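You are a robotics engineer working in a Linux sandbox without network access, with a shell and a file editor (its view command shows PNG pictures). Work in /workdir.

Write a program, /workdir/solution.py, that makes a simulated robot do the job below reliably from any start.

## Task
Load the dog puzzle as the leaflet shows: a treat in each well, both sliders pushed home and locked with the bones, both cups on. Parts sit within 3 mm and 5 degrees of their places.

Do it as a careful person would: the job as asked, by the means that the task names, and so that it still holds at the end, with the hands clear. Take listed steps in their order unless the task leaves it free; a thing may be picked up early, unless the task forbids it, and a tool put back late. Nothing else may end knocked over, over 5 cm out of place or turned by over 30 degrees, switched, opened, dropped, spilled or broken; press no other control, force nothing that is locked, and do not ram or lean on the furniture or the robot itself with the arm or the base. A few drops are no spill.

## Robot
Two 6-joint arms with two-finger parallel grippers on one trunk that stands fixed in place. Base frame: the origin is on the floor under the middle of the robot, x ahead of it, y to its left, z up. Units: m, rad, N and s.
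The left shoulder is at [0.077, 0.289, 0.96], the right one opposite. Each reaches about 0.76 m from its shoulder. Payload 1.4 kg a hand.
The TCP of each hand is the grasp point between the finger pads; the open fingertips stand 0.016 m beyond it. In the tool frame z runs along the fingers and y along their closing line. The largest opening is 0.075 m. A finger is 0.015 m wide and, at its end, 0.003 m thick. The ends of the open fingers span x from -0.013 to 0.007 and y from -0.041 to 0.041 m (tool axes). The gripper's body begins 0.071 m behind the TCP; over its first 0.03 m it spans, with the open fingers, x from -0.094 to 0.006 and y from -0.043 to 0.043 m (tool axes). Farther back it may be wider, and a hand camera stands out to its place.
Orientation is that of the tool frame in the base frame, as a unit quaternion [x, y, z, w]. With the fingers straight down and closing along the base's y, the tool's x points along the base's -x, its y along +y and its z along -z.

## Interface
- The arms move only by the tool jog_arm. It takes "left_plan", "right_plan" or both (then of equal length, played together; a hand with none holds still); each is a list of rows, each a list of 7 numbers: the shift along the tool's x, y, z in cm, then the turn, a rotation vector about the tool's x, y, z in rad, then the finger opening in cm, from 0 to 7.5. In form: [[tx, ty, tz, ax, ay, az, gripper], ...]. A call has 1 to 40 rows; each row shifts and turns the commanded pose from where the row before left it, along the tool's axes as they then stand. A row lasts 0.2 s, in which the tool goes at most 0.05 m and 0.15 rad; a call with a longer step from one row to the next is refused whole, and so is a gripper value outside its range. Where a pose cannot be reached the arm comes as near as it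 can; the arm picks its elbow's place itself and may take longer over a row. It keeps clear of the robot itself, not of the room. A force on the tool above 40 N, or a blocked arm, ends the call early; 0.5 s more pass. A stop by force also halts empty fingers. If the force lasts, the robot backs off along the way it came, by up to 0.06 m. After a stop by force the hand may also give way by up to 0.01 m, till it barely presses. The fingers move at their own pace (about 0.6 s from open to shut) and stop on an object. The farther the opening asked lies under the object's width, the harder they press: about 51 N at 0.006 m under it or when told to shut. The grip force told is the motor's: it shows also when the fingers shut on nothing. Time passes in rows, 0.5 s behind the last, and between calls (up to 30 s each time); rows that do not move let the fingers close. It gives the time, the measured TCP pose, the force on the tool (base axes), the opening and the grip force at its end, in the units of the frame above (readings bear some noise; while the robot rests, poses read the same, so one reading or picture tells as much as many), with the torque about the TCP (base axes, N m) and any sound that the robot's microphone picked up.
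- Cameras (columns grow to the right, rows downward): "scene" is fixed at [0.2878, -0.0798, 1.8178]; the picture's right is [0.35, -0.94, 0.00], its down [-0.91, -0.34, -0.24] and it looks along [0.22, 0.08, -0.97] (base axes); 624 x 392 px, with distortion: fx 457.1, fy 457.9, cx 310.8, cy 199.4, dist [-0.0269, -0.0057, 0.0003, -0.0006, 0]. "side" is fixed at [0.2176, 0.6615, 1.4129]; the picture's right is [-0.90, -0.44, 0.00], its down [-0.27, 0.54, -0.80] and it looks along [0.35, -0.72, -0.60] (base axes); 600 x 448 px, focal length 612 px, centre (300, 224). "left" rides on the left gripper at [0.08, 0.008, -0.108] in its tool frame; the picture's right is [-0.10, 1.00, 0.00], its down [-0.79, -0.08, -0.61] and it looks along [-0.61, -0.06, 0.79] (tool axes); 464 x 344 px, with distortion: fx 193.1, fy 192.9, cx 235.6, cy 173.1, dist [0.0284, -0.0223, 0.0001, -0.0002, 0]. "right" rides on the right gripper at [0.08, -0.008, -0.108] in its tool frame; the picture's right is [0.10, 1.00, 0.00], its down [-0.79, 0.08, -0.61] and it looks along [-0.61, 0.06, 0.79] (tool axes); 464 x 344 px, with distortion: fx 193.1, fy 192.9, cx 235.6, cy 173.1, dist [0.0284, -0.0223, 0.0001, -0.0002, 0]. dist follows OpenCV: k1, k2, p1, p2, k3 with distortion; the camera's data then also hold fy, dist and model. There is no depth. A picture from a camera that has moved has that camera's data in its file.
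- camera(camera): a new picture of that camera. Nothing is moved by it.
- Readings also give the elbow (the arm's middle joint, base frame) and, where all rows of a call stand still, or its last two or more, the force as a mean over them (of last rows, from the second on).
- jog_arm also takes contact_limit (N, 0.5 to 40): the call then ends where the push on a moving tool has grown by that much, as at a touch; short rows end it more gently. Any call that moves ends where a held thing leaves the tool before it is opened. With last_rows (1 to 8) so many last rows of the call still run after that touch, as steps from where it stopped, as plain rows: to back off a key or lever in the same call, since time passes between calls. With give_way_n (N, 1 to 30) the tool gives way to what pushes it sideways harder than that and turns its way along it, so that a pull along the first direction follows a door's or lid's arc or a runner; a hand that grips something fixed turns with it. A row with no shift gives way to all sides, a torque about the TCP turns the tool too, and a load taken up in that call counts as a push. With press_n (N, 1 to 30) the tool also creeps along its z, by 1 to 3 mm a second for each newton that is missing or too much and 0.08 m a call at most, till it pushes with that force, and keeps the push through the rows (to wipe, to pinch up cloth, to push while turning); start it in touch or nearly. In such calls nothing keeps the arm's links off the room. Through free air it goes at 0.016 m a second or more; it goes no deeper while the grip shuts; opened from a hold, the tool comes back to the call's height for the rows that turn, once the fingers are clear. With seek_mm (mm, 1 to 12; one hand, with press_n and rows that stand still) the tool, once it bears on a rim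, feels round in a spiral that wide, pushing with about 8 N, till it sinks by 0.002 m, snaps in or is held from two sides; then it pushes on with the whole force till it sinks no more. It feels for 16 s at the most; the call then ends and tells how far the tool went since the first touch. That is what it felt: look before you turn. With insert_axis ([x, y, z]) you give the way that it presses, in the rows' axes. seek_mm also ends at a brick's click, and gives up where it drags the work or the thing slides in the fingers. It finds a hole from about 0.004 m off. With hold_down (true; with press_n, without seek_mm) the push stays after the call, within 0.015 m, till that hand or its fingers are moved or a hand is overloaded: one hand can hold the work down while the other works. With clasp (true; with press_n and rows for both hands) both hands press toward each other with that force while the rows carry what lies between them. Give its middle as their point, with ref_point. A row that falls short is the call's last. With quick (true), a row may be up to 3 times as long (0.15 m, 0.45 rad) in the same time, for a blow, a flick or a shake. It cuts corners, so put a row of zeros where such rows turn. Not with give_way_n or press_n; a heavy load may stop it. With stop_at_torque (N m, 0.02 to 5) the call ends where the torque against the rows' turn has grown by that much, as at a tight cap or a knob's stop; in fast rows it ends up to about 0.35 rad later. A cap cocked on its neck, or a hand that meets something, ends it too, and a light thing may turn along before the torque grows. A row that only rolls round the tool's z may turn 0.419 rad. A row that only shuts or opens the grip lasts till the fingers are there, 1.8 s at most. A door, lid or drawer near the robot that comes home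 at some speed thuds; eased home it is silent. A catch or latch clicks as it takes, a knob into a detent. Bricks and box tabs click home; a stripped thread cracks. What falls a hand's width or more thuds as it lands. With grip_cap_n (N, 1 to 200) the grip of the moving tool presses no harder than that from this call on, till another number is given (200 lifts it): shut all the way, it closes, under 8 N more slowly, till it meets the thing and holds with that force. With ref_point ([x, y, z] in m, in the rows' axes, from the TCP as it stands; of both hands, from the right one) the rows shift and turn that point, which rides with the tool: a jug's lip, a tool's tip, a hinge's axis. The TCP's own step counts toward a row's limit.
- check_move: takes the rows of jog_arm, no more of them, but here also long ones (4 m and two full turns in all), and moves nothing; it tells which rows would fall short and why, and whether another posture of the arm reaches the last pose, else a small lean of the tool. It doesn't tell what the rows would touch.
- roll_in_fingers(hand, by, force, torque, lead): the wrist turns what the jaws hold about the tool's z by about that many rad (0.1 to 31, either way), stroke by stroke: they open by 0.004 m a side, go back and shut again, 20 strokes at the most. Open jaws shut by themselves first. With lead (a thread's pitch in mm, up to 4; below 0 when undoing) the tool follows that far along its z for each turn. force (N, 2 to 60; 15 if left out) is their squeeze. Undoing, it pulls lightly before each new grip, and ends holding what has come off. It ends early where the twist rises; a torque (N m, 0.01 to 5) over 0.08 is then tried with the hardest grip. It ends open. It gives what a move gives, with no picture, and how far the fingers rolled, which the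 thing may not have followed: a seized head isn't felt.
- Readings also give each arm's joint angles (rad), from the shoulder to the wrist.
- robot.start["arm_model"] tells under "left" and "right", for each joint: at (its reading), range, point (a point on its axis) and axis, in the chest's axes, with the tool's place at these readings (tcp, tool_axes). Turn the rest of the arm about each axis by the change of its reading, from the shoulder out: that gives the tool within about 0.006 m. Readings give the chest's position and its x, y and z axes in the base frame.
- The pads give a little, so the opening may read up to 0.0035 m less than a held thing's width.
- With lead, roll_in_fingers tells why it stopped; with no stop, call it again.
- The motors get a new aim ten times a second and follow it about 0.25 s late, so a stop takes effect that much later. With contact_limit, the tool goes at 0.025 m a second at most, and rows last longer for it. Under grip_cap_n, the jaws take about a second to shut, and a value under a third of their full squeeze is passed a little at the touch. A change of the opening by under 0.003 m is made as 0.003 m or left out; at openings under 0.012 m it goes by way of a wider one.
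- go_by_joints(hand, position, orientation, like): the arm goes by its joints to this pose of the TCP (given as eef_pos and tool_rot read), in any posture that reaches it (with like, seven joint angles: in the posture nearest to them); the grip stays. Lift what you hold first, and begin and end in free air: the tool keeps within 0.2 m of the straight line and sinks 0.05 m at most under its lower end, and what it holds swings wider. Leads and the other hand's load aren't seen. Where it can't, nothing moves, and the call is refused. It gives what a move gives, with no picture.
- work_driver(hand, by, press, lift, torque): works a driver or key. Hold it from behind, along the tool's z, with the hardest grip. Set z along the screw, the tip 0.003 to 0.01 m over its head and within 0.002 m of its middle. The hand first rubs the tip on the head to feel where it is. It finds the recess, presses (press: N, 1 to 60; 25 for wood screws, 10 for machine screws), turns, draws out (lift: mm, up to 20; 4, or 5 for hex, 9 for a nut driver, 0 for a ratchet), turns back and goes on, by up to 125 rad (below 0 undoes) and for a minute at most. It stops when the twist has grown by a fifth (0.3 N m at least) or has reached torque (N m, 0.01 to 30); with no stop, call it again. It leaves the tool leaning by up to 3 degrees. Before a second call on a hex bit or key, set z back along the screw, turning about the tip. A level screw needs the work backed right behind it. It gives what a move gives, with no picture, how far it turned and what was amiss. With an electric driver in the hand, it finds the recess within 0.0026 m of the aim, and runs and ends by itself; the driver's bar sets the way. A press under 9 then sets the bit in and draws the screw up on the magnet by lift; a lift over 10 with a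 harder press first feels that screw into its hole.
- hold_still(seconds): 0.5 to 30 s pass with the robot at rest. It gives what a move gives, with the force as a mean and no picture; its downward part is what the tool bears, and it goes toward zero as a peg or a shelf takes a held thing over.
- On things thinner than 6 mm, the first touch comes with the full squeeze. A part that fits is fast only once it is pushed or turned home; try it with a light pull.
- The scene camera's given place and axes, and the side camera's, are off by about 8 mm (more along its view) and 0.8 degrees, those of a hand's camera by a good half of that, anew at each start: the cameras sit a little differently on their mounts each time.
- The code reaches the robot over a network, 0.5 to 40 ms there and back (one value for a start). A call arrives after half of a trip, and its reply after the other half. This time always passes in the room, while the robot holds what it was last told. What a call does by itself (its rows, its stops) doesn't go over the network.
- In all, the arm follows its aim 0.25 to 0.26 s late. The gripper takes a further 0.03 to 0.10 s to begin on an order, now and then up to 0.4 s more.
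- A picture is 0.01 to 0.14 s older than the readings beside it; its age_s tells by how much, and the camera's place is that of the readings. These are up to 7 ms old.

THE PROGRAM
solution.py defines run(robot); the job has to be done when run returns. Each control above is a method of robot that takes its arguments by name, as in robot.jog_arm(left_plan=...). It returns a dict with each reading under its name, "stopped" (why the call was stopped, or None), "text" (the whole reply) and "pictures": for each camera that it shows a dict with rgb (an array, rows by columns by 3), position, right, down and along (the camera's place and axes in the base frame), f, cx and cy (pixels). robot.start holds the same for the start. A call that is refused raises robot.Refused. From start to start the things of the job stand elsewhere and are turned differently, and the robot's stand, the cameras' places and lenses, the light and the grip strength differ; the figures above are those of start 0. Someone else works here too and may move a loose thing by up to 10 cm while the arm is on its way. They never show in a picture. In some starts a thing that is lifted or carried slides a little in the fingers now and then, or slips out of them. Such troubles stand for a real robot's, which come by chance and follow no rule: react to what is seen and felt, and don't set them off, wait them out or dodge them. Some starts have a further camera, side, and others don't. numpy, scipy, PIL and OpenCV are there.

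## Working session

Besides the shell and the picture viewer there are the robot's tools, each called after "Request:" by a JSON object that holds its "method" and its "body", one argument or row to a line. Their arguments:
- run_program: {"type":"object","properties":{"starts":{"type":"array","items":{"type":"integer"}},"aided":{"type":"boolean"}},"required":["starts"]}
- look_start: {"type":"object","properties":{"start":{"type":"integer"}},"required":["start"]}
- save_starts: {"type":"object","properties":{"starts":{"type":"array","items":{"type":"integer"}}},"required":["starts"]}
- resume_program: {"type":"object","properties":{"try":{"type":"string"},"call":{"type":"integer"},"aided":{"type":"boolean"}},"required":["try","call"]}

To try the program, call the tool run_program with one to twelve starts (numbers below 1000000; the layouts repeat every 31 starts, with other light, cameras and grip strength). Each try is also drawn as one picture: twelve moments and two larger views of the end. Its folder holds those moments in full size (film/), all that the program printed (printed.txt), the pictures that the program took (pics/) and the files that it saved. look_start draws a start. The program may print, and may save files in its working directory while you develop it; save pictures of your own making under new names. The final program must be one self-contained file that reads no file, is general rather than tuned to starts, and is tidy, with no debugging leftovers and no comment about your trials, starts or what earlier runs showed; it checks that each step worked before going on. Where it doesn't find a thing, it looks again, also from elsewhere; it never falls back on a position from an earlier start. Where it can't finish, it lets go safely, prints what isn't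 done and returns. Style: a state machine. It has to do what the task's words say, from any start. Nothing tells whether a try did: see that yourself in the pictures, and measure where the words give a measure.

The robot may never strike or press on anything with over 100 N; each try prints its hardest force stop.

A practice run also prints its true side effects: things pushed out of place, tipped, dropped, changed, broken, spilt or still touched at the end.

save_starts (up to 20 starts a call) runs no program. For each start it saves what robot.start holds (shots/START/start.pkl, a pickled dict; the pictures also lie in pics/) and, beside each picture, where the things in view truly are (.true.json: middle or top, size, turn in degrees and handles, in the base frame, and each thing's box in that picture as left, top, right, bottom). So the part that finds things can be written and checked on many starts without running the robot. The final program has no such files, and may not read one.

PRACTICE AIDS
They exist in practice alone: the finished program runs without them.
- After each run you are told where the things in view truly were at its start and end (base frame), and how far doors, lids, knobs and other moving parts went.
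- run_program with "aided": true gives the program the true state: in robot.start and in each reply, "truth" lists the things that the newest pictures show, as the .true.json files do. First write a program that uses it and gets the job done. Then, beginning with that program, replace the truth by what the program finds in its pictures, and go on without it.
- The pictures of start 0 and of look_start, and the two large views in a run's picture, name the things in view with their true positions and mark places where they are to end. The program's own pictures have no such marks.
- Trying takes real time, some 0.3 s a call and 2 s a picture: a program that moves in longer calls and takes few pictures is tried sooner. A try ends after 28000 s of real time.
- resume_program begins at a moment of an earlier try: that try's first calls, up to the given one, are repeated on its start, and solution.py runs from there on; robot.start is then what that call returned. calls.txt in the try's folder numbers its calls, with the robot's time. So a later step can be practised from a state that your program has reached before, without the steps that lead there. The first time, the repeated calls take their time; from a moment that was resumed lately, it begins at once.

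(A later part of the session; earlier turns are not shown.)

```bash
cd /workdir && cat src/60_world.py src/70_plan.py
```

```text
# ---------------------------------------------------------------- what lies where

REGION_MIDDLE, REGION_HALF = np.array([0.54, 0.04]), np.array([0.36, 0.58])
CLUTTER_CELL = 5 * MM
CHANNEL_WELL_FLOOR, CUP_WELL_FLOOR, HOLE_FLOOR = -25.0, -14.0, -28.0
HOME_X = END_X - 25.5


@dataclass(eq=False)
class Thing:
    kind: Kind
    pose: np.ndarray
    score: float = 1.0


@dataclass(eq=False)
class Slot:
    """A part's place. Poses are in the board's frame, and heights are those of the part's foot."""
    name: str
    kind: Kind
    entry: np.ndarray           # where the part is set down
    home: np.ndarray            # where it is to end
    rim: float                  # where it would first bear if it missed
    part: np.ndarray = None     # where it was last seen, once it is in
    done: bool = False


def board_slots():
    """All places, in the leaflet's order."""
    rows = [("treat in channel well", TREAT, WELL_X, WELL_X, CHANNEL_Y, CHANNEL_WELL_FLOOR, CHANNEL_FLOOR),
            ("treat in cup well", TREAT, SEAT_X, SEAT_X, SEAT_Y, CUP_WELL_FLOOR, SEAT_FLOOR),
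            ("slider", SLIDER, (ENTRY_X + LIP_X) / 2, HOME_X, CHANNEL_Y, CHANNEL_FLOOR, 0),
            ("bone", BONE, HOLE_X, HOLE_X, CHANNEL_Y, HOLE_FLOOR, CHANNEL_FLOOR),
            ("cup", CUP, SEAT_X, SEAT_X, SEAT_Y, SEAT_FLOOR, 0)]
    return [Slot(f"{end} {name}", kind, *(flat(sign * x * MM, y * MM, z * MM) for x in (entry_x, home_x)), rim * MM)
            for name, kind, entry_x, home_x, y, z, rim in rows for sign, end in ((-1, "left"), (1, "right"))]


class World:
    def __init__(self, belief):
        self.belief = belief
        self.slots = board_slots()
        self.loose = []
        self.tray = None
        self.clutter = np.zeros((2, 2), np.float32)

    def things(self, skip=None):
        board = self.belief.board()
        placed = [Thing(slot.kind, board @ slot.part) for slot in self.slots if slot.part is not None and slot is not skip]
        return placed + [thing for thing in self.loose if thing is not skip]

    def blockers(self, picture, skip=None):
        return [planes for thing in self.things(skip) if thing.pose[2, 3] + thing.kind.height > TABLE_Z + 25 * MM
                for planes in bodies(thing.kind, inv(picture.camera) @ thing.pose)]

    def floor_at(self, place):
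        board = self.belief.board()
        local = carry(inv(board), place)
        if box_distance(local, BOARD_HALF) < 0:
            channel, seat = recess_distances(local)
            return board[2, 3] + MM * (CHANNEL_FLOOR if channel < -8 * MM else SEAT_FLOOR if seat < -8 * MM else 0)
        on_tray = self.tray is not None and box_distance(carry(inv(self.tray), place), TRAY_HALF) < 0
        return TABLE_Z + TRAY_FLOOR * on_tray

    def ceiling(self):
        """A height above the board and all parts."""
        tops = [carry(thing.pose, thing.kind.corners)[:, 2].max() for thing in self.things()]
        return max(tops + [TABLE_Z + TRAY_FLOOR + CUP.height]) + 14 * MM

    def clearance(self, points, skip=None):
        """The distance of each point from the board, the tray's rim and the parts."""
        gap = board_distance(carry(inv(self.belief.board()), points))
        if self.tray is not None:
            beside = np.abs(box_distance(carry(inv(self.tray), points), TRAY_HALF, 15 * MM) + 3 * MM) - 3 * MM
            gap = np.minimum(gap, prism_distance(beside, points[..., 2] - TABLE_Z - TRAY_RIM))
        for thing in self.things(skip):
            near = norm(points - thing.pose[:3, 3], axis=-1) < 0.07
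            local = carry(inv(thing.pose), points[near])
            for planes in thing.kind.planes:
                gap[near] = np.minimum(gap[near], (local @ planes[:, :3].T + planes[:, 3]).max(-1))
        return gap

    def clutter_height(self, points):
        cells = np.round((points[..., :2] - REGION_MIDDLE + REGION_HALF) / CLUTTER_CELL).astype(int)
        cells = np.clip(cells, 0, np.array(self.clutter.shape[::-1]) - 1)
        return self.clutter[cells[..., 1], cells[..., 0]]

    def map_table(self, picture):
        """Find the tray, and take all else that is large and not the table's wood for a heap to keep off."""
        rgb, valid, places = picture.from_above(REGION_MIDDLE, REGION_HALF, TABLE_Z + 5 * MM, CLUTTER_CELL)
        from_board = box_distance(carry(inv(self.belief.board()), places), BOARD_HALF)
        bare = like_wood(rgb) > 0.5
        score, tray = match_rectangle(np.maximum(like_metal(rgb), 0.5 * ~bare) * (from_board > 0), valid, places,
                                      TRAY_HALF, CLUTTER_CELL)
        if score > 0.5:
            self.tray = tray
        known = from_board < 0.025
        if self.tray is not None:
            known |= box_distance(carry(inv(self.tray), places), TRAY_HALF) < 0.01
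        mask = (valid & ~bare & ~known).astype(np.uint8)
        for operation, size in ((cv2.MORPH_CLOSE, 3), (cv2.MORPH_OPEN, 14)):
            mask = cv2.morphologyEx(mask, operation, cv2.getStructuringElement(cv2.MORPH_ELLIPSE, (size, size)))
        self.clutter = np.minimum(2 * CLUTTER_CELL * cv2.distanceTransform(mask, cv2.DIST_L2, 5), 0.27)

    def candidates(self, picture, middle, half, cell):
        """What looks like an upright part beside the board, without those that overlap a likelier one."""
        floor, board = TABLE_Z + TRAY_FLOOR / 2, self.belief.board()
        found = [Thing(kind, place, score) for kind in KINDS
                 for score, place in peaks(*match_face(picture, kind, middle, half, floor, cell), floor, 0.5, 1.6 * kind.radius)
                 if box_distance(carry(inv(board), place[:3, 3]), BOARD_HALF) > 5 * MM
                 and self.clutter_height(place[:3, 3]) < 0.03]
        kept = []
        for thing in sorted(found, key=lambda thing: 0.35 * (thing.kind is TREAT) - thing.score):
            if all(apart(thing.pose, other.pose)[0] > 0.8 * (thing.kind.radius + other.kind.radius) for other in kept):
                thing.pose[2, 3] = self.floor_at(thing.pose[:3, 3])
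                kept.append(thing)
        return kept

    def track(self, picture, thing, reaches=(6, 4, 3, 2)):
        """Fit a standing part anew in a hand's picture. Tells whether it is there."""
        seen = inv(picture.camera) @ thing.pose
        sigma = [0.1 * DEG, 0.1 * DEG, 10 * DEG if thing.kind.period else 1e-4, 6 * MM, 6 * MM, 0.02 * MM]
        fit = fit_part(picture, thing.kind, seen, reaches, sigma, others=self.blockers(picture, thing))
        if fit.share < 0.45 or fit.agree < 14:
            return False
        thing.pose, thing.score = picture.camera @ fit.seen, max(thing.score, 0.8)
        return True

    def scan(self, picture, middle, half):
        """Put right what is known of the loose parts round a place. Gives those that the picture shows."""
        def in_plain_view(thing):
            face = carry(inv(picture.camera) @ thing.pose, thing.kind.face[:, :3])
            return ((np.abs(thing.pose[:2, 3] - middle) < half - thing.kind.radius).all()
                    and picture.shows(face, self.blockers(picture, thing)).mean() > 0.85)

        before = self.loose
        self.loose = self.candidates(picture, middle, (half, half), 1.25 * MM)
        self.loose = found = [thing for thing in self.loose if self.track(picture, thing)]
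        unseen = [old for old in before if all(apart(old.pose, new.pose)[0] > 0.022 for new in found)]
        self.loose = found + unseen
        self.loose = found + [old for old in unseen if not in_plain_view(old)]
        return found


# ---------------------------------------------------------------- choosing arm, grasp and way

YAWS = np.arange(36) * 10 * DEG
TILTS = np.arange(-7, 43, 7) * DEG
RELAY_COST = 3.0


class Hold:
    """The ways to take a kind of part: the tool in the part's frame, for every yaw and forward tilt."""

    def __init__(self, kind, tips, width, force):
        self.force = force
        matrices = about(2, YAWS)[:, None] @ about(1, -TILTS) @ DOWNWARD
        heights = (tips + 5.9 * np.cos(TILTS) + 6.7 * np.abs(np.sin(TILTS))) * MM
        self.grasps = pose(matrices, heights[:, None] * UP - matrices @ PAD)
        self.widths = np.full(len(YAWS), width * MM)
        self.costs = np.zeros((len(YAWS), 1))
        self.turns = np.arange(0, len(YAWS), len(YAWS) // 2 if kind.period else 1)
        if kind is BONE:
            askew = np.round(np.abs(wrap(YAWS + np.pi / 2, np.pi)) / DEG)
            self.widths = 2 * (15.8 * np.abs(np.sin(YAWS)) + 5.3 * np.abs(np.cos(YAWS)) + 6.5) * MM
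            self.costs = np.select([askew == 0, askew == 20, askew == 30, askew == 90], [0, 2.5, 3.5, 3], np.inf)[:, None]
        self.points = hand_points(width * MM + 16 * MM)

    def folded(self, costs):
        """The cost of each grasp when the part may be set down in any turn that looks the same."""
        return np.min([np.roll(costs, turn, 0) for turn in self.turns], 0)


HOLDS = {TREAT: Hold(TREAT, 3.0, 22.6, 12), SLIDER: Hold(SLIDER, 13.5, 16.8, 25),
         BONE: Hold(BONE, 32.0, 44.6, 20), CUP: Hold(CUP, 34.0, 18.8, 25)}


@dataclass
class Plan:
    cost: float
    arm: Arm
    thing: Thing
    grasp: np.ndarray
    width: float
    slot: Slot
    relay: np.ndarray = None    # where the part is set down first, if no one grasp serves both ends


def stance_costs(world, arm, tools, points, skip=None):
    """How awkward each pose of the tool is: stretched, tilted or near other things."""
    lifted = tools.copy()
    lifted[..., 2, 3] = np.maximum(tools[..., 2, 3], world.ceiling()) + 0.045
    joints = arm.joints_for(tools)
    fine = (joint_room(joints) > 0.12) & arm.reaches(lifted, 0.1)
    joints, tools = joints[fine], tools[fine]
    placed = points @ tools[:, :3, :3].transpose(0, 2, 1) + tools[:, None, :3, 3]
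    gap = world.clearance(placed, skip).min(-1)
    heap = world.clutter_height(placed)
    inside = ((TABLE_Z + heap + 0.02 - placed[..., 2]) * (heap > 0)).max(-1)
    costs = np.full(fine.shape, np.inf)
    costs[fine] = ((np.arccos(np.clip(-tools[:, 2, 2], -1, 1)) / (24 * DEG)) ** 3
                   + 4 * ramp(-joints[:, 2], -1.15, -0.5) ** 2 + 0.25 * joints[:, 5] ** 2
                   + 2 * ramp(-gap, -10 * MM, -2 * MM) ** 2 + 3000 * np.maximum(2 * MM - gap, 0) + 150 * inside)
    return costs


def release_pose(slot):
    """Where the part is when the fingers let go of it, in the board's frame."""
    height = {TREAT: slot.rim + 0.5 * MM, BONE: slot.rim - 10 * MM}.get(slot.kind, slot.entry[2, 3])
    return raised(slot.entry, height - slot.entry[2, 3])


def free_spots(world, count=3):
    """Free places on the table that both arms reach well."""
    xs, ys = np.meshgrid(np.arange(0.28, 0.46, 0.02), np.arange(-0.2, 0.21, 0.02))
    places = np.c_[xs.ravel(), ys.ravel(), np.full(xs.size, TABLE_Z)]
    room = box_distance(carry(inv(world.belief.board()), places), BOARD_HALF)
    if world.tray is not None:
        room = np.minimum(room, box_distance(carry(inv(world.tray), places), TRAY_HALF) + 0.02)
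    for thing in world.loose:
        room = np.minimum(room, norm(places - thing.pose[:3, 3], axis=1) - thing.kind.radius)
    rating = np.minimum(room, 0.075) - 0.15 * norm(places[:, :2] - (0.36, 0), axis=1) - world.clutter_height(places)
    spots = []
    for _ in range(count):
        spots.append(flat(*places[rating.argmax()]))
        rating[norm(places - places[rating.argmax()], axis=1) < 0.07] = -np.inf
    return spots


def plans(world, arms, things, slots, inertia=1.0):
    """The best way for each arm to bring each part to each place, directly or by way of the table."""
    hold, board = HOLDS[slots[0].kind], world.belief.board()

    def costs(arm, frame, skip=None):
        return stance_costs(world, arm, frame @ hold.grasps, hold.points, skip)

    def plan(total, arm, thing, slot, relay=None):
        yaw, tilt = np.unravel_index(total.argmin(), total.shape)
        return Plan(total.min(), arm, thing, hold.grasps[yaw, tilt], hold.widths[yaw], slot, relay)

    def travel(arm, thing):
        turn = norm((thing.pose @ hold.grasps)[..., :3, :3] - arm.pose()[:3, :3], axis=(-2, -1))
        return inertia * (0.6 * np.minimum(turn, 0.5) + 10 * min(norm((thing.pose - arm.pose())[:2, 3]), 0.06))

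    picks = {(arm, thing): costs(arm, thing.pose, thing) + hold.costs + travel(arm, thing) + 8 * max(0.7 - thing.score, 0)
             for arm in arms for thing in things}
    places = {(arm, slot): hold.folded(costs(arm, board @ release_pose(slot))) + hold.costs for arm in arms for slot in slots}
    found = [plan(pick + places[arm, slot], arm, thing, slot) for (arm, thing), pick in picks.items() for slot in slots]
    if min(option.cost for option in found) < RELAY_COST + 1.5:
        return found
    for spot in free_spots(world):
        level = {arm: costs(arm, spot) for arm in arms}
        for turn in range(hold.turns[1]):
            there = {arm: hold.folded(np.roll(level[arm], -turn, 0)) for arm in arms}
            for slot in slots:
                onward = RELAY_COST + min((there[arm] + hold.costs + places[arm, slot]).min() for arm in arms)
                found += [plan(pick + there[arm] + onward, arm, thing, slot, spot @ flat(0, 0, 0, YAWS[turn]))
                          for (arm, thing), pick in picks.items()]
    return found


def high_road(arm, goal, points, ceiling):
    """Joints for a way to the goal on which the given points of the tool stay above the ceiling."""
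    def above(frame):
        return raised(frame, max(0, ceiling - carry(frame, points)[:, 2].min()))

    def outward_of(frame):
        return (frame - arm.base)[:3, 3] * (1, 1, 0)

    start = arm.pose()
    ends = [above(start), above(goal)]
    if norm((start - goal)[:2, 3]) > 0.1:
        radius = np.clip(min(norm(outward_of(end)) for end in ends), 0.36, 0.52)
        drawn_in = [shift(-unit(outward_of(end)) * max(0, norm(outward_of(end)) - radius)) @ end for end in ends]
        ends[1:1] = [frame for frame in drawn_in if arm.reaches(frame)]
    path = arm.line(start, ends[0])
    corners = arm.joints_for(np.array(ends))
    for first, last in zip(corners, corners[1:]):
        for joints in np.linspace(first, last, int(np.abs(last - first).max() / 0.07) + 2)[1:]:
            path.append(arm.joints_for(above(arm.pose(joints=joints))))
    return path + arm.line(ends[-1], goal)
```

```bash
cd /workdir && cat src/80_job.py; cat build.sh
```

```text
# ---------------------------------------------------------------- the job

LOOSE_FIT = [5 * DEG] * 3 + [20 * MM] * 3
SCENE_ERROR = [0.9 * DEG] * 3 + [9 * MM, 9 * MM, 14 * MM]
PARKED = np.array([0.55, 0.0, 1.9, 1.1, 0.0, 0.0])


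class State(Enum):
    SURVEY = auto()
    CALIBRATE = auto()
    CHOOSE = auto()
    APPROACH = auto()
    GRASP = auto()
    CARRY = auto()
    INSERT = auto()
    SET_DOWN = auto()
    RELEASE = auto()
    INSPECT = auto()
    PUSH = auto()
    RECOVER = auto()
    FINISH = auto()
    DONE = auto()


class Job:
    """The state machine. Each state has a method of its name, which gives the next state."""

    def __init__(self, robot):
        self.robot = robot
        self.belief = Belief()
        self.world = World(self.belief)
        self.arms = [Arm(robot, side, self.belief) for side in ("left", "right")]
        self.arm = None             # the arm that is out over the table
        self.calibrated = False
        self.scene_camera = None
        self.plan = None
        self.held = None            # the pose of the held part in the tool's frame
        self.target = None          # where it goes: in the board's frame, or on the table for a relay
        self.attempts = Counter()

    def run(self, state=State.SURVEY):
        while state is not State.DONE:
            try:
                state = getattr(self, state.name.lower())()
            except Trouble as trouble:
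                print(f"{state.name.lower()} ended early: {trouble}")
                state = State.RECOVER

    # ------------------------------------------------------------ moving and looking

    def hanging(self):
        """Points of the hand and of what it holds, in the tool's frame."""
        points = hand_points(WIDE_OPEN)
        return points if self.held is None else np.vstack([points, carry(self.held, self.plan.thing.kind.corners)])

    def over(self, goal, extra=0.0):
        """The pose above a goal at which the hand and its load clear everything."""
        return raised(goal, self.world.ceiling() + extra - carry(goal, self.hanging())[:, 2].min())

    def travel(self, goal):
        arm = self.arm
        if not arm.aim_known:
            if self.over(arm.pose())[2, 3] > arm.pose()[2, 3]:
                arm.move(self.over(arm.pose(), 5 * MM))
            arm.go_by_joints(arm.joints)
        arm.follow(high_road(arm, goal, self.hanging(), self.world.ceiling()))

    def park(self):
        if self.arm is not None:
            self.travel(self.arm.pose(joints=PARKED * (-self.arm.mirror, 1, 1, 1, 1, 1)))
        self.arm = None

    def use(self, arm):
        if arm is not self.arm:
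            self.park()
        self.arm = arm

    def look(self):
        """A picture by the working hand. Where it shows the board, it puts the belief right."""
        arm, belief = self.arm, self.belief
        picture = arm.look()
        others = self.world.blockers(picture)
        if self.held is not None:
            others += bodies(self.plan.thing.kind, inv(arm.lens()) @ self.held)

        def predict(state):
            return inv(arm.pose(state) @ arm.lens(state)) @ belief.board(state)

        def good(fit):
            return fit.agree > 90 and fit.share > 0.55

        seen = predict(belief.mean)
        picture.board = None
        if picture.shows(carry(seen, BOARD_EDGES[:, :3]), others).sum() < 150:
            return picture
        fit = fit_board(picture, seen, (6, 4, 3, 2, 2), LOOSE_FIT, others)
        if not good(fit) or fit.share < 0.7:
            wide = (18, 14, 10, 7, 5, 3, 2, 2)
            fit = max(fit, fit_board(picture, seen, wide, LOOSE_FIT, others),
                      search_board(picture, belief.board()[:2, 3], (0.3, 0.3), wide, LOOSE_FIT, others),
                      key=lambda fit: fit.agree)
        if good(fit):
            noise = inv(fit.information + np.eye(6)) + np.diag(np.square([0.04 * DEG] * 3 + [0.1 * MM] * 3))
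            if not belief.update(predict, fit, noise, 40):
                belief.put_board(picture.camera @ fit.seen)
                belief.loosen(arm.index[WANDER], 0.004)
                belief.update(predict, fit, noise)
            picture.camera = arm.pose() @ arm.lens()
            picture.board = fit
        return picture

    def measure_held(self, picture):
        """Fit the held part anew, for it may have slid in the fingers. Tells whether it is there."""
        lens, kind = self.arm.lens(), self.plan.thing.kind
        sigma = [1 * DEG, 4 * DEG, 4 * DEG if kind.period else 0.5 * DEG, 2 * MM, 0.7 * MM, 1.5 * MM]
        fit = fit_part(picture, kind, inv(lens) @ self.held, (5, 3, 2, 2), sigma, inv(lens) @ shift(PAD))
        if fit.share < 0.4:
            return False
        print("   held", fit.agree, round(fit.share, 2), to_twist(inv(shift(PAD)) @ lens @ fit.seen @ inv(self.held) @ shift(PAD)) / np.repeat([DEG, MM], 3))
        self.held = lens @ fit.seen
        return True

    def error_to(self, goal):
        """How far the tool is from a goal: its turn, and the shift of the fingertips."""
        now = self.arm.pose()
        return apart(now, goal)[1], carry(goal, PAD) - carry(now, PAD)

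    def tried(self, what, limit):
        self.attempts[what] += 1
        return self.attempts[what] > limit

    # ------------------------------------------------------------ the states

    def survey(self):
        if self.tried("survey", 25):
            return State.FINISH
        for arm in self.arms:
            if not self.calibrated or arm is self.arm:
                self.arm = arm
                self.park()
        picture = Picture(self.robot.camera(camera="scene")["pictures"]["scene"])
        if self.scene_camera is not None:
            picture.camera = self.scene_camera
        level = [0.2 * DEG, 0.2 * DEG, 5 * DEG, 20 * MM, 20 * MM, 0.2 * MM if self.scene_camera is not None else 10 * MM]
        fit = search_board(picture, REGION_MIDDLE, REGION_HALF, (6, 4, 3, 2), level)
        if fit.agree < 150:
            return State.SURVEY
        board = picture.camera @ fit.seen
        if not self.calibrated:
            self.belief.put_board(board)
            return State.CALIBRATE
        if self.scene_camera is None:
            board = self.belief.board()
            fit = fit_board(picture, fit.seen, (3, 2, 2), SCENE_ERROR, anchor=np.eye(4), prior=inv(picture.told) @ board)
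            picture.camera = self.scene_camera = board @ inv(fit.seen)
        elif apart(board, self.belief.board())[0] > 4 * MM or apart(board, self.belief.board())[1] > 2 * DEG:
            self.belief.put_board(board)
        self.world.map_table(picture)
        self.world.loose = self.world.candidates(picture, REGION_MIDDLE, REGION_HALF, 1.6 * MM)
        return State.CHOOSE

    def calibrate(self):
        """Each hand looks at the board from several sides, which shows how its readings are off."""
        for arm in reversed(self.arms):
            self.use(arm)
            for roll, tilt, sway, height in ((0, 15, 0, 0.15), (70, 5, 8, 0.11), (0, 30, -10, 0.10), (-70, 5, -8, 0.11), (0, 0, 10, 0.09)):
                middle = self.belief.board()[:3, 3]
                out = (middle - arm.base[:3, 3]) * (1, 1, 0)
                matrix = (about(2, np.arctan2(out[1], out[0])) @ about(1, -tilt * DEG) @ about(0, sway * DEG)
                          @ about(2, roll * DEG) @ DOWNWARD)
                views = [pose(matrix, middle + height * UP - 0.03 * matrix[:, 0] - back * unit(out)) for back in np.arange(0, 0.5, 0.02)]
                view = next((view for view in views if arm.reaches(view, 0.2) and view[0, 3] < 0.55), None)
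                if view is None:
                    continue
                self.travel(view)
                picture = self.look()
                fingers = fit_fingers(picture, inv(arm.lens()), arm.read("opening"))
                if fingers.share > 0.6:
                    self.belief.update(lambda state: inv(arm.lens(state)), fingers,
                                       np.diag(np.square([1, 1, 1, 1.5 * MM, 0.5 * MM, 1.5 * MM])), 40)
        self.park()
        self.calibrated = True
        return State.SURVEY

    def choose(self):
        todo = [slot for slot in self.world.slots if not slot.done]
        if not todo:
            return State.FINISH
        slots = [slot for slot in todo if slot.kind is todo[0].kind]
        things = [thing for thing in self.world.loose if thing.kind is slots[0].kind]
        if self.tried(("choose", len(todo)), 14):
            return State.FINISH
        if not things:
            return State.SURVEY
        self.plan = min(plans(self.world, self.arms, things, slots), key=lambda plan: plan.cost)
        return State.APPROACH if np.isfinite(self.plan.cost) else State.SURVEY

    def approach(self):
        """Go over the part and see that it is where it was, and what stands round it."""
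        plan = self.plan
        self.use(plan.arm)
        self.arm.opening = plan.width + 16 * MM
        hover = self.over(plan.thing.pose @ plan.grasp, 10 * MM)
        self.travel(hover)
        found = self.world.scan(self.look(), plan.thing.pose[:2, 3], 0.09)
        same = [thing for thing in found if thing.kind is plan.thing.kind and apart(thing.pose, plan.thing.pose)[0] < 0.03]
        if not same:
            return State.SURVEY
        slots = [slot for slot in self.world.slots if not slot.done and slot.kind is plan.thing.kind]
        self.plan = plan = min(plans(self.world, self.arms, same, slots, 5), key=lambda plan: plan.cost)
        if not np.isfinite(plan.cost):
            return State.SURVEY
        distance, angle = apart(hover, self.over(plan.thing.pose @ plan.grasp, 10 * MM))
        if plan.arm is self.arm and distance < 0.025 and angle < 25 * DEG:
            return State.GRASP
        return State.FINISH if self.tried("approach", 40) else State.APPROACH

    def grasp(self):
        arm, plan, thing = self.arm, self.plan, self.plan.thing
        arm.opening = plan.width + 16 * MM
        goal = thing.pose @ plan.grasp
        arm.move(raised(goal, 0.025), raised(goal, 1 * MM))
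        for _ in range(4):
            if not self.world.track(self.look(), thing):
                return State.SURVEY
            goal = thing.pose @ plan.grasp
            angle, miss = self.error_to(goal)
            if angle < 2 * DEG and norm(miss[:2]) < 1.5 * MM and abs(miss[2]) < 1.2 * MM:
                break
            arm.move(goal)
            angle, miss = self.error_to(goal)
            if angle < 2 * DEG and norm(miss[:2]) < 1.5 * MM and abs(miss[2]) < 1.2 * MM:
                break
        arm.grip(0, HOLDS[thing.kind].force)
        if arm.read("opening") < 8 * MM:
            arm.grip(plan.width + 16 * MM)
            return State.SURVEY
        self.held = inv(arm.pose()) @ thing.pose
        self.held = shift(0, -carry(self.held, carry(plan.grasp, PAD))[1], 0) @ self.held
        self.world.loose.remove(thing)
        return State.CARRY

    def destination(self):
        return self.target if self.plan.relay is not None else self.belief.board() @ self.target

    def carry(self):
        plan, hold = self.plan, HOLDS[self.plan.thing.kind]
        targets = (release_pose(plan.slot) if plan.relay is None else plan.relay) @ pose(about(2, YAWS[hold.turns]))
        frames = targets if plan.relay is not None else self.belief.board() @ targets
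        costs = stance_costs(self.world, self.arm, frames @ inv(self.held), hold.points)
        self.target = targets[costs.argmin()]
        self.travel(self.over(self.destination() @ inv(self.held)))
        picture = self.look()
        if not self.measure_held(picture):
            print("held part not seen")
        return State.INSERT if plan.relay is None else State.SET_DOWN

    def set_down(self):
        goal = self.destination() @ inv(self.held)
        self.arm.move(raised(goal, 0.01), raised(goal, -1 * MM), free=False)
        return State.RELEASE

    def part_on_board(self):
        return inv(self.belief.board()) @ self.arm.pose() @ self.held

    def insert(self):
        arm, slot = self.arm, self.plan.slot
        ready = raised(self.target, slot.rim + 4 * MM - self.target[2, 3])
        if slot.kind is TREAT:
            ready = self.target
        for _ in range(2):
            arm.move(self.belief.board() @ ready @ inv(self.held))
            picture = self.look()
            self.measure_held(picture)
            off = to_twist(inv(ready) @ self.part_on_board())
            print("ready", off[:3] / DEG, off[3:] / MM)
            if norm(off[3:5]) < (1.5 if slot.kind is TREAT else 0.7) * MM and norm(off[:3]) < 1 * DEG:
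                break
        if slot.kind is not TREAT:
            arm.move(self.belief.board() @ self.target @ inv(self.held), pace=0.003, free=False)
            for _ in range(3):
                self.measure_held(self.look())
                off = to_twist(inv(self.target) @ self.part_on_board())
                print("down", off[:3] / DEG, off[3:] / MM, arm.read("force"))
                if off[5] < 3 * MM:
                    break
                print(arm.jog([np.zeros(6)] * 3, press_n=6, seek_mm=4, insert_axis=(-arm.pose()[2, :3]).tolist()), {k: v for k, v in arm.reply.items() if not k.startswith(("left_", "right_", "chest", "text", "truth", "pict"))})
        return State.RELEASE

    def release(self):
        arm, plan = self.arm, self.plan
        arm.grip(arm.read("opening") + (6 if plan.thing.kind is BONE else 9) * MM)
        plan.thing.pose, self.held = arm.pose() @ self.held, None
        self.travel(self.over(arm.pose(), 15 * MM))
        if plan.relay is None:
            return State.INSPECT
        plan.thing.pose = flat(*plan.thing.pose[:2, 3], TABLE_Z, yaw_of(plan.thing.pose))
        self.world.loose.append(plan.thing)
        return State.CHOOSE

    def measure_placed(self, picture, slot, guess):
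        seen = inv(picture.camera) @ self.belief.board() @ guess
        sigma = [3 * DEG, 3 * DEG, 5 * DEG if slot.kind.period else 1e-4, 4 * MM, 4 * MM, 2 * MM]
        fit = fit_part(picture, slot.kind, seen, (6, 4, 3, 2), sigma, others=self.world.blockers(picture, slot))
        part = inv(self.belief.board()) @ picture.camera @ fit.seen
        off = to_twist(inv(guess) @ part)
        print("placed", slot.name, fit.agree, round(fit.share, 2), off[:3] / DEG, off[3:] / MM)
        return part

    def inspect(self):
        slot = self.plan.slot
        slot.part = self.measure_placed(self.look(), slot, slot.entry)
        if slot.kind is SLIDER:
            return State.PUSH
        slot.done = True
        return State.CHOOSE

    def push(self):
        """Slide the slider home with one finger behind its knob."""
        slot, hold, board = self.plan.slot, HOLDS[SLIDER], self.belief.board()
        way = unit((slot.home - slot.entry)[:3, 3])
        askew = np.abs(wrap(YAWS + np.pi / 2, np.pi))[:, None]
        costs = [sum(stance_costs(self.world, arm, board @ end @ hold.grasps, hold.points, slot) for end in (slot.entry, slot.home))
                 + np.where(askew < 35 * DEG, (askew / (15 * DEG)) ** 2, np.inf) + 2 * (arm is not self.arm) for arm in self.arms]
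        index, yaw, tilt = np.unravel_index(np.argmin(costs), np.shape(costs))
        self.use(self.arms[index])
        arm, grasp = self.arm, hold.grasps[yaw, tilt]
        arm.opening = hold.widths[yaw] + 14 * MM
        start = flat(*slot.part[:2, 3], slot.entry[2, 3]) @ grasp
        self.travel(self.over(board @ start))
        self.look()
        arm.move(self.belief.board() @ start)
        closing = grasp[:3, 1] * np.sign(grasp[:3, 1] @ way)
        end = shift(closing * 7 * MM) @ slot.home @ grasp
        for extra in (0, 1.5, 3):
            arm.move(self.belief.board() @ shift(way * extra * MM) @ end, pace=0.008, free=False)
            slot.part = self.measure_placed(self.look(), slot, slot.home)
            print(arm.read("force"))
            if (slot.home - slot.part)[:3, 3] @ way < 0.8 * MM:
                break
        arm.move(self.belief.board() @ slot.home @ grasp)
        slot.done = True
        return State.CHOOSE

    def recover(self):
        if self.tried("recover", 8):
            return State.DONE
        if self.held is not None and self.arm.read("opening") > 8 * MM:
            return State.CARRY
        self.held = None
        self.arm.grip(WIDE_OPEN)
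        return State.SURVEY

    def finish(self):
        self.park()
        missing = [slot.name for slot in self.world.slots if not slot.done]
        print("Not done: " + ", ".join(missing) if missing else "The puzzle is loaded.")
        return State.DONE


def run(robot):
    Job(robot).run()
#!/bin/sh
# build.sh [dev]
cd /workdir
cat src/*.py > solution.py
[ "$1" = dev ] && cat dev/devtail.py >> solution.py
python3 -m py_compile solution.py; rm -rf __pycache__; wc -l solution.py
```

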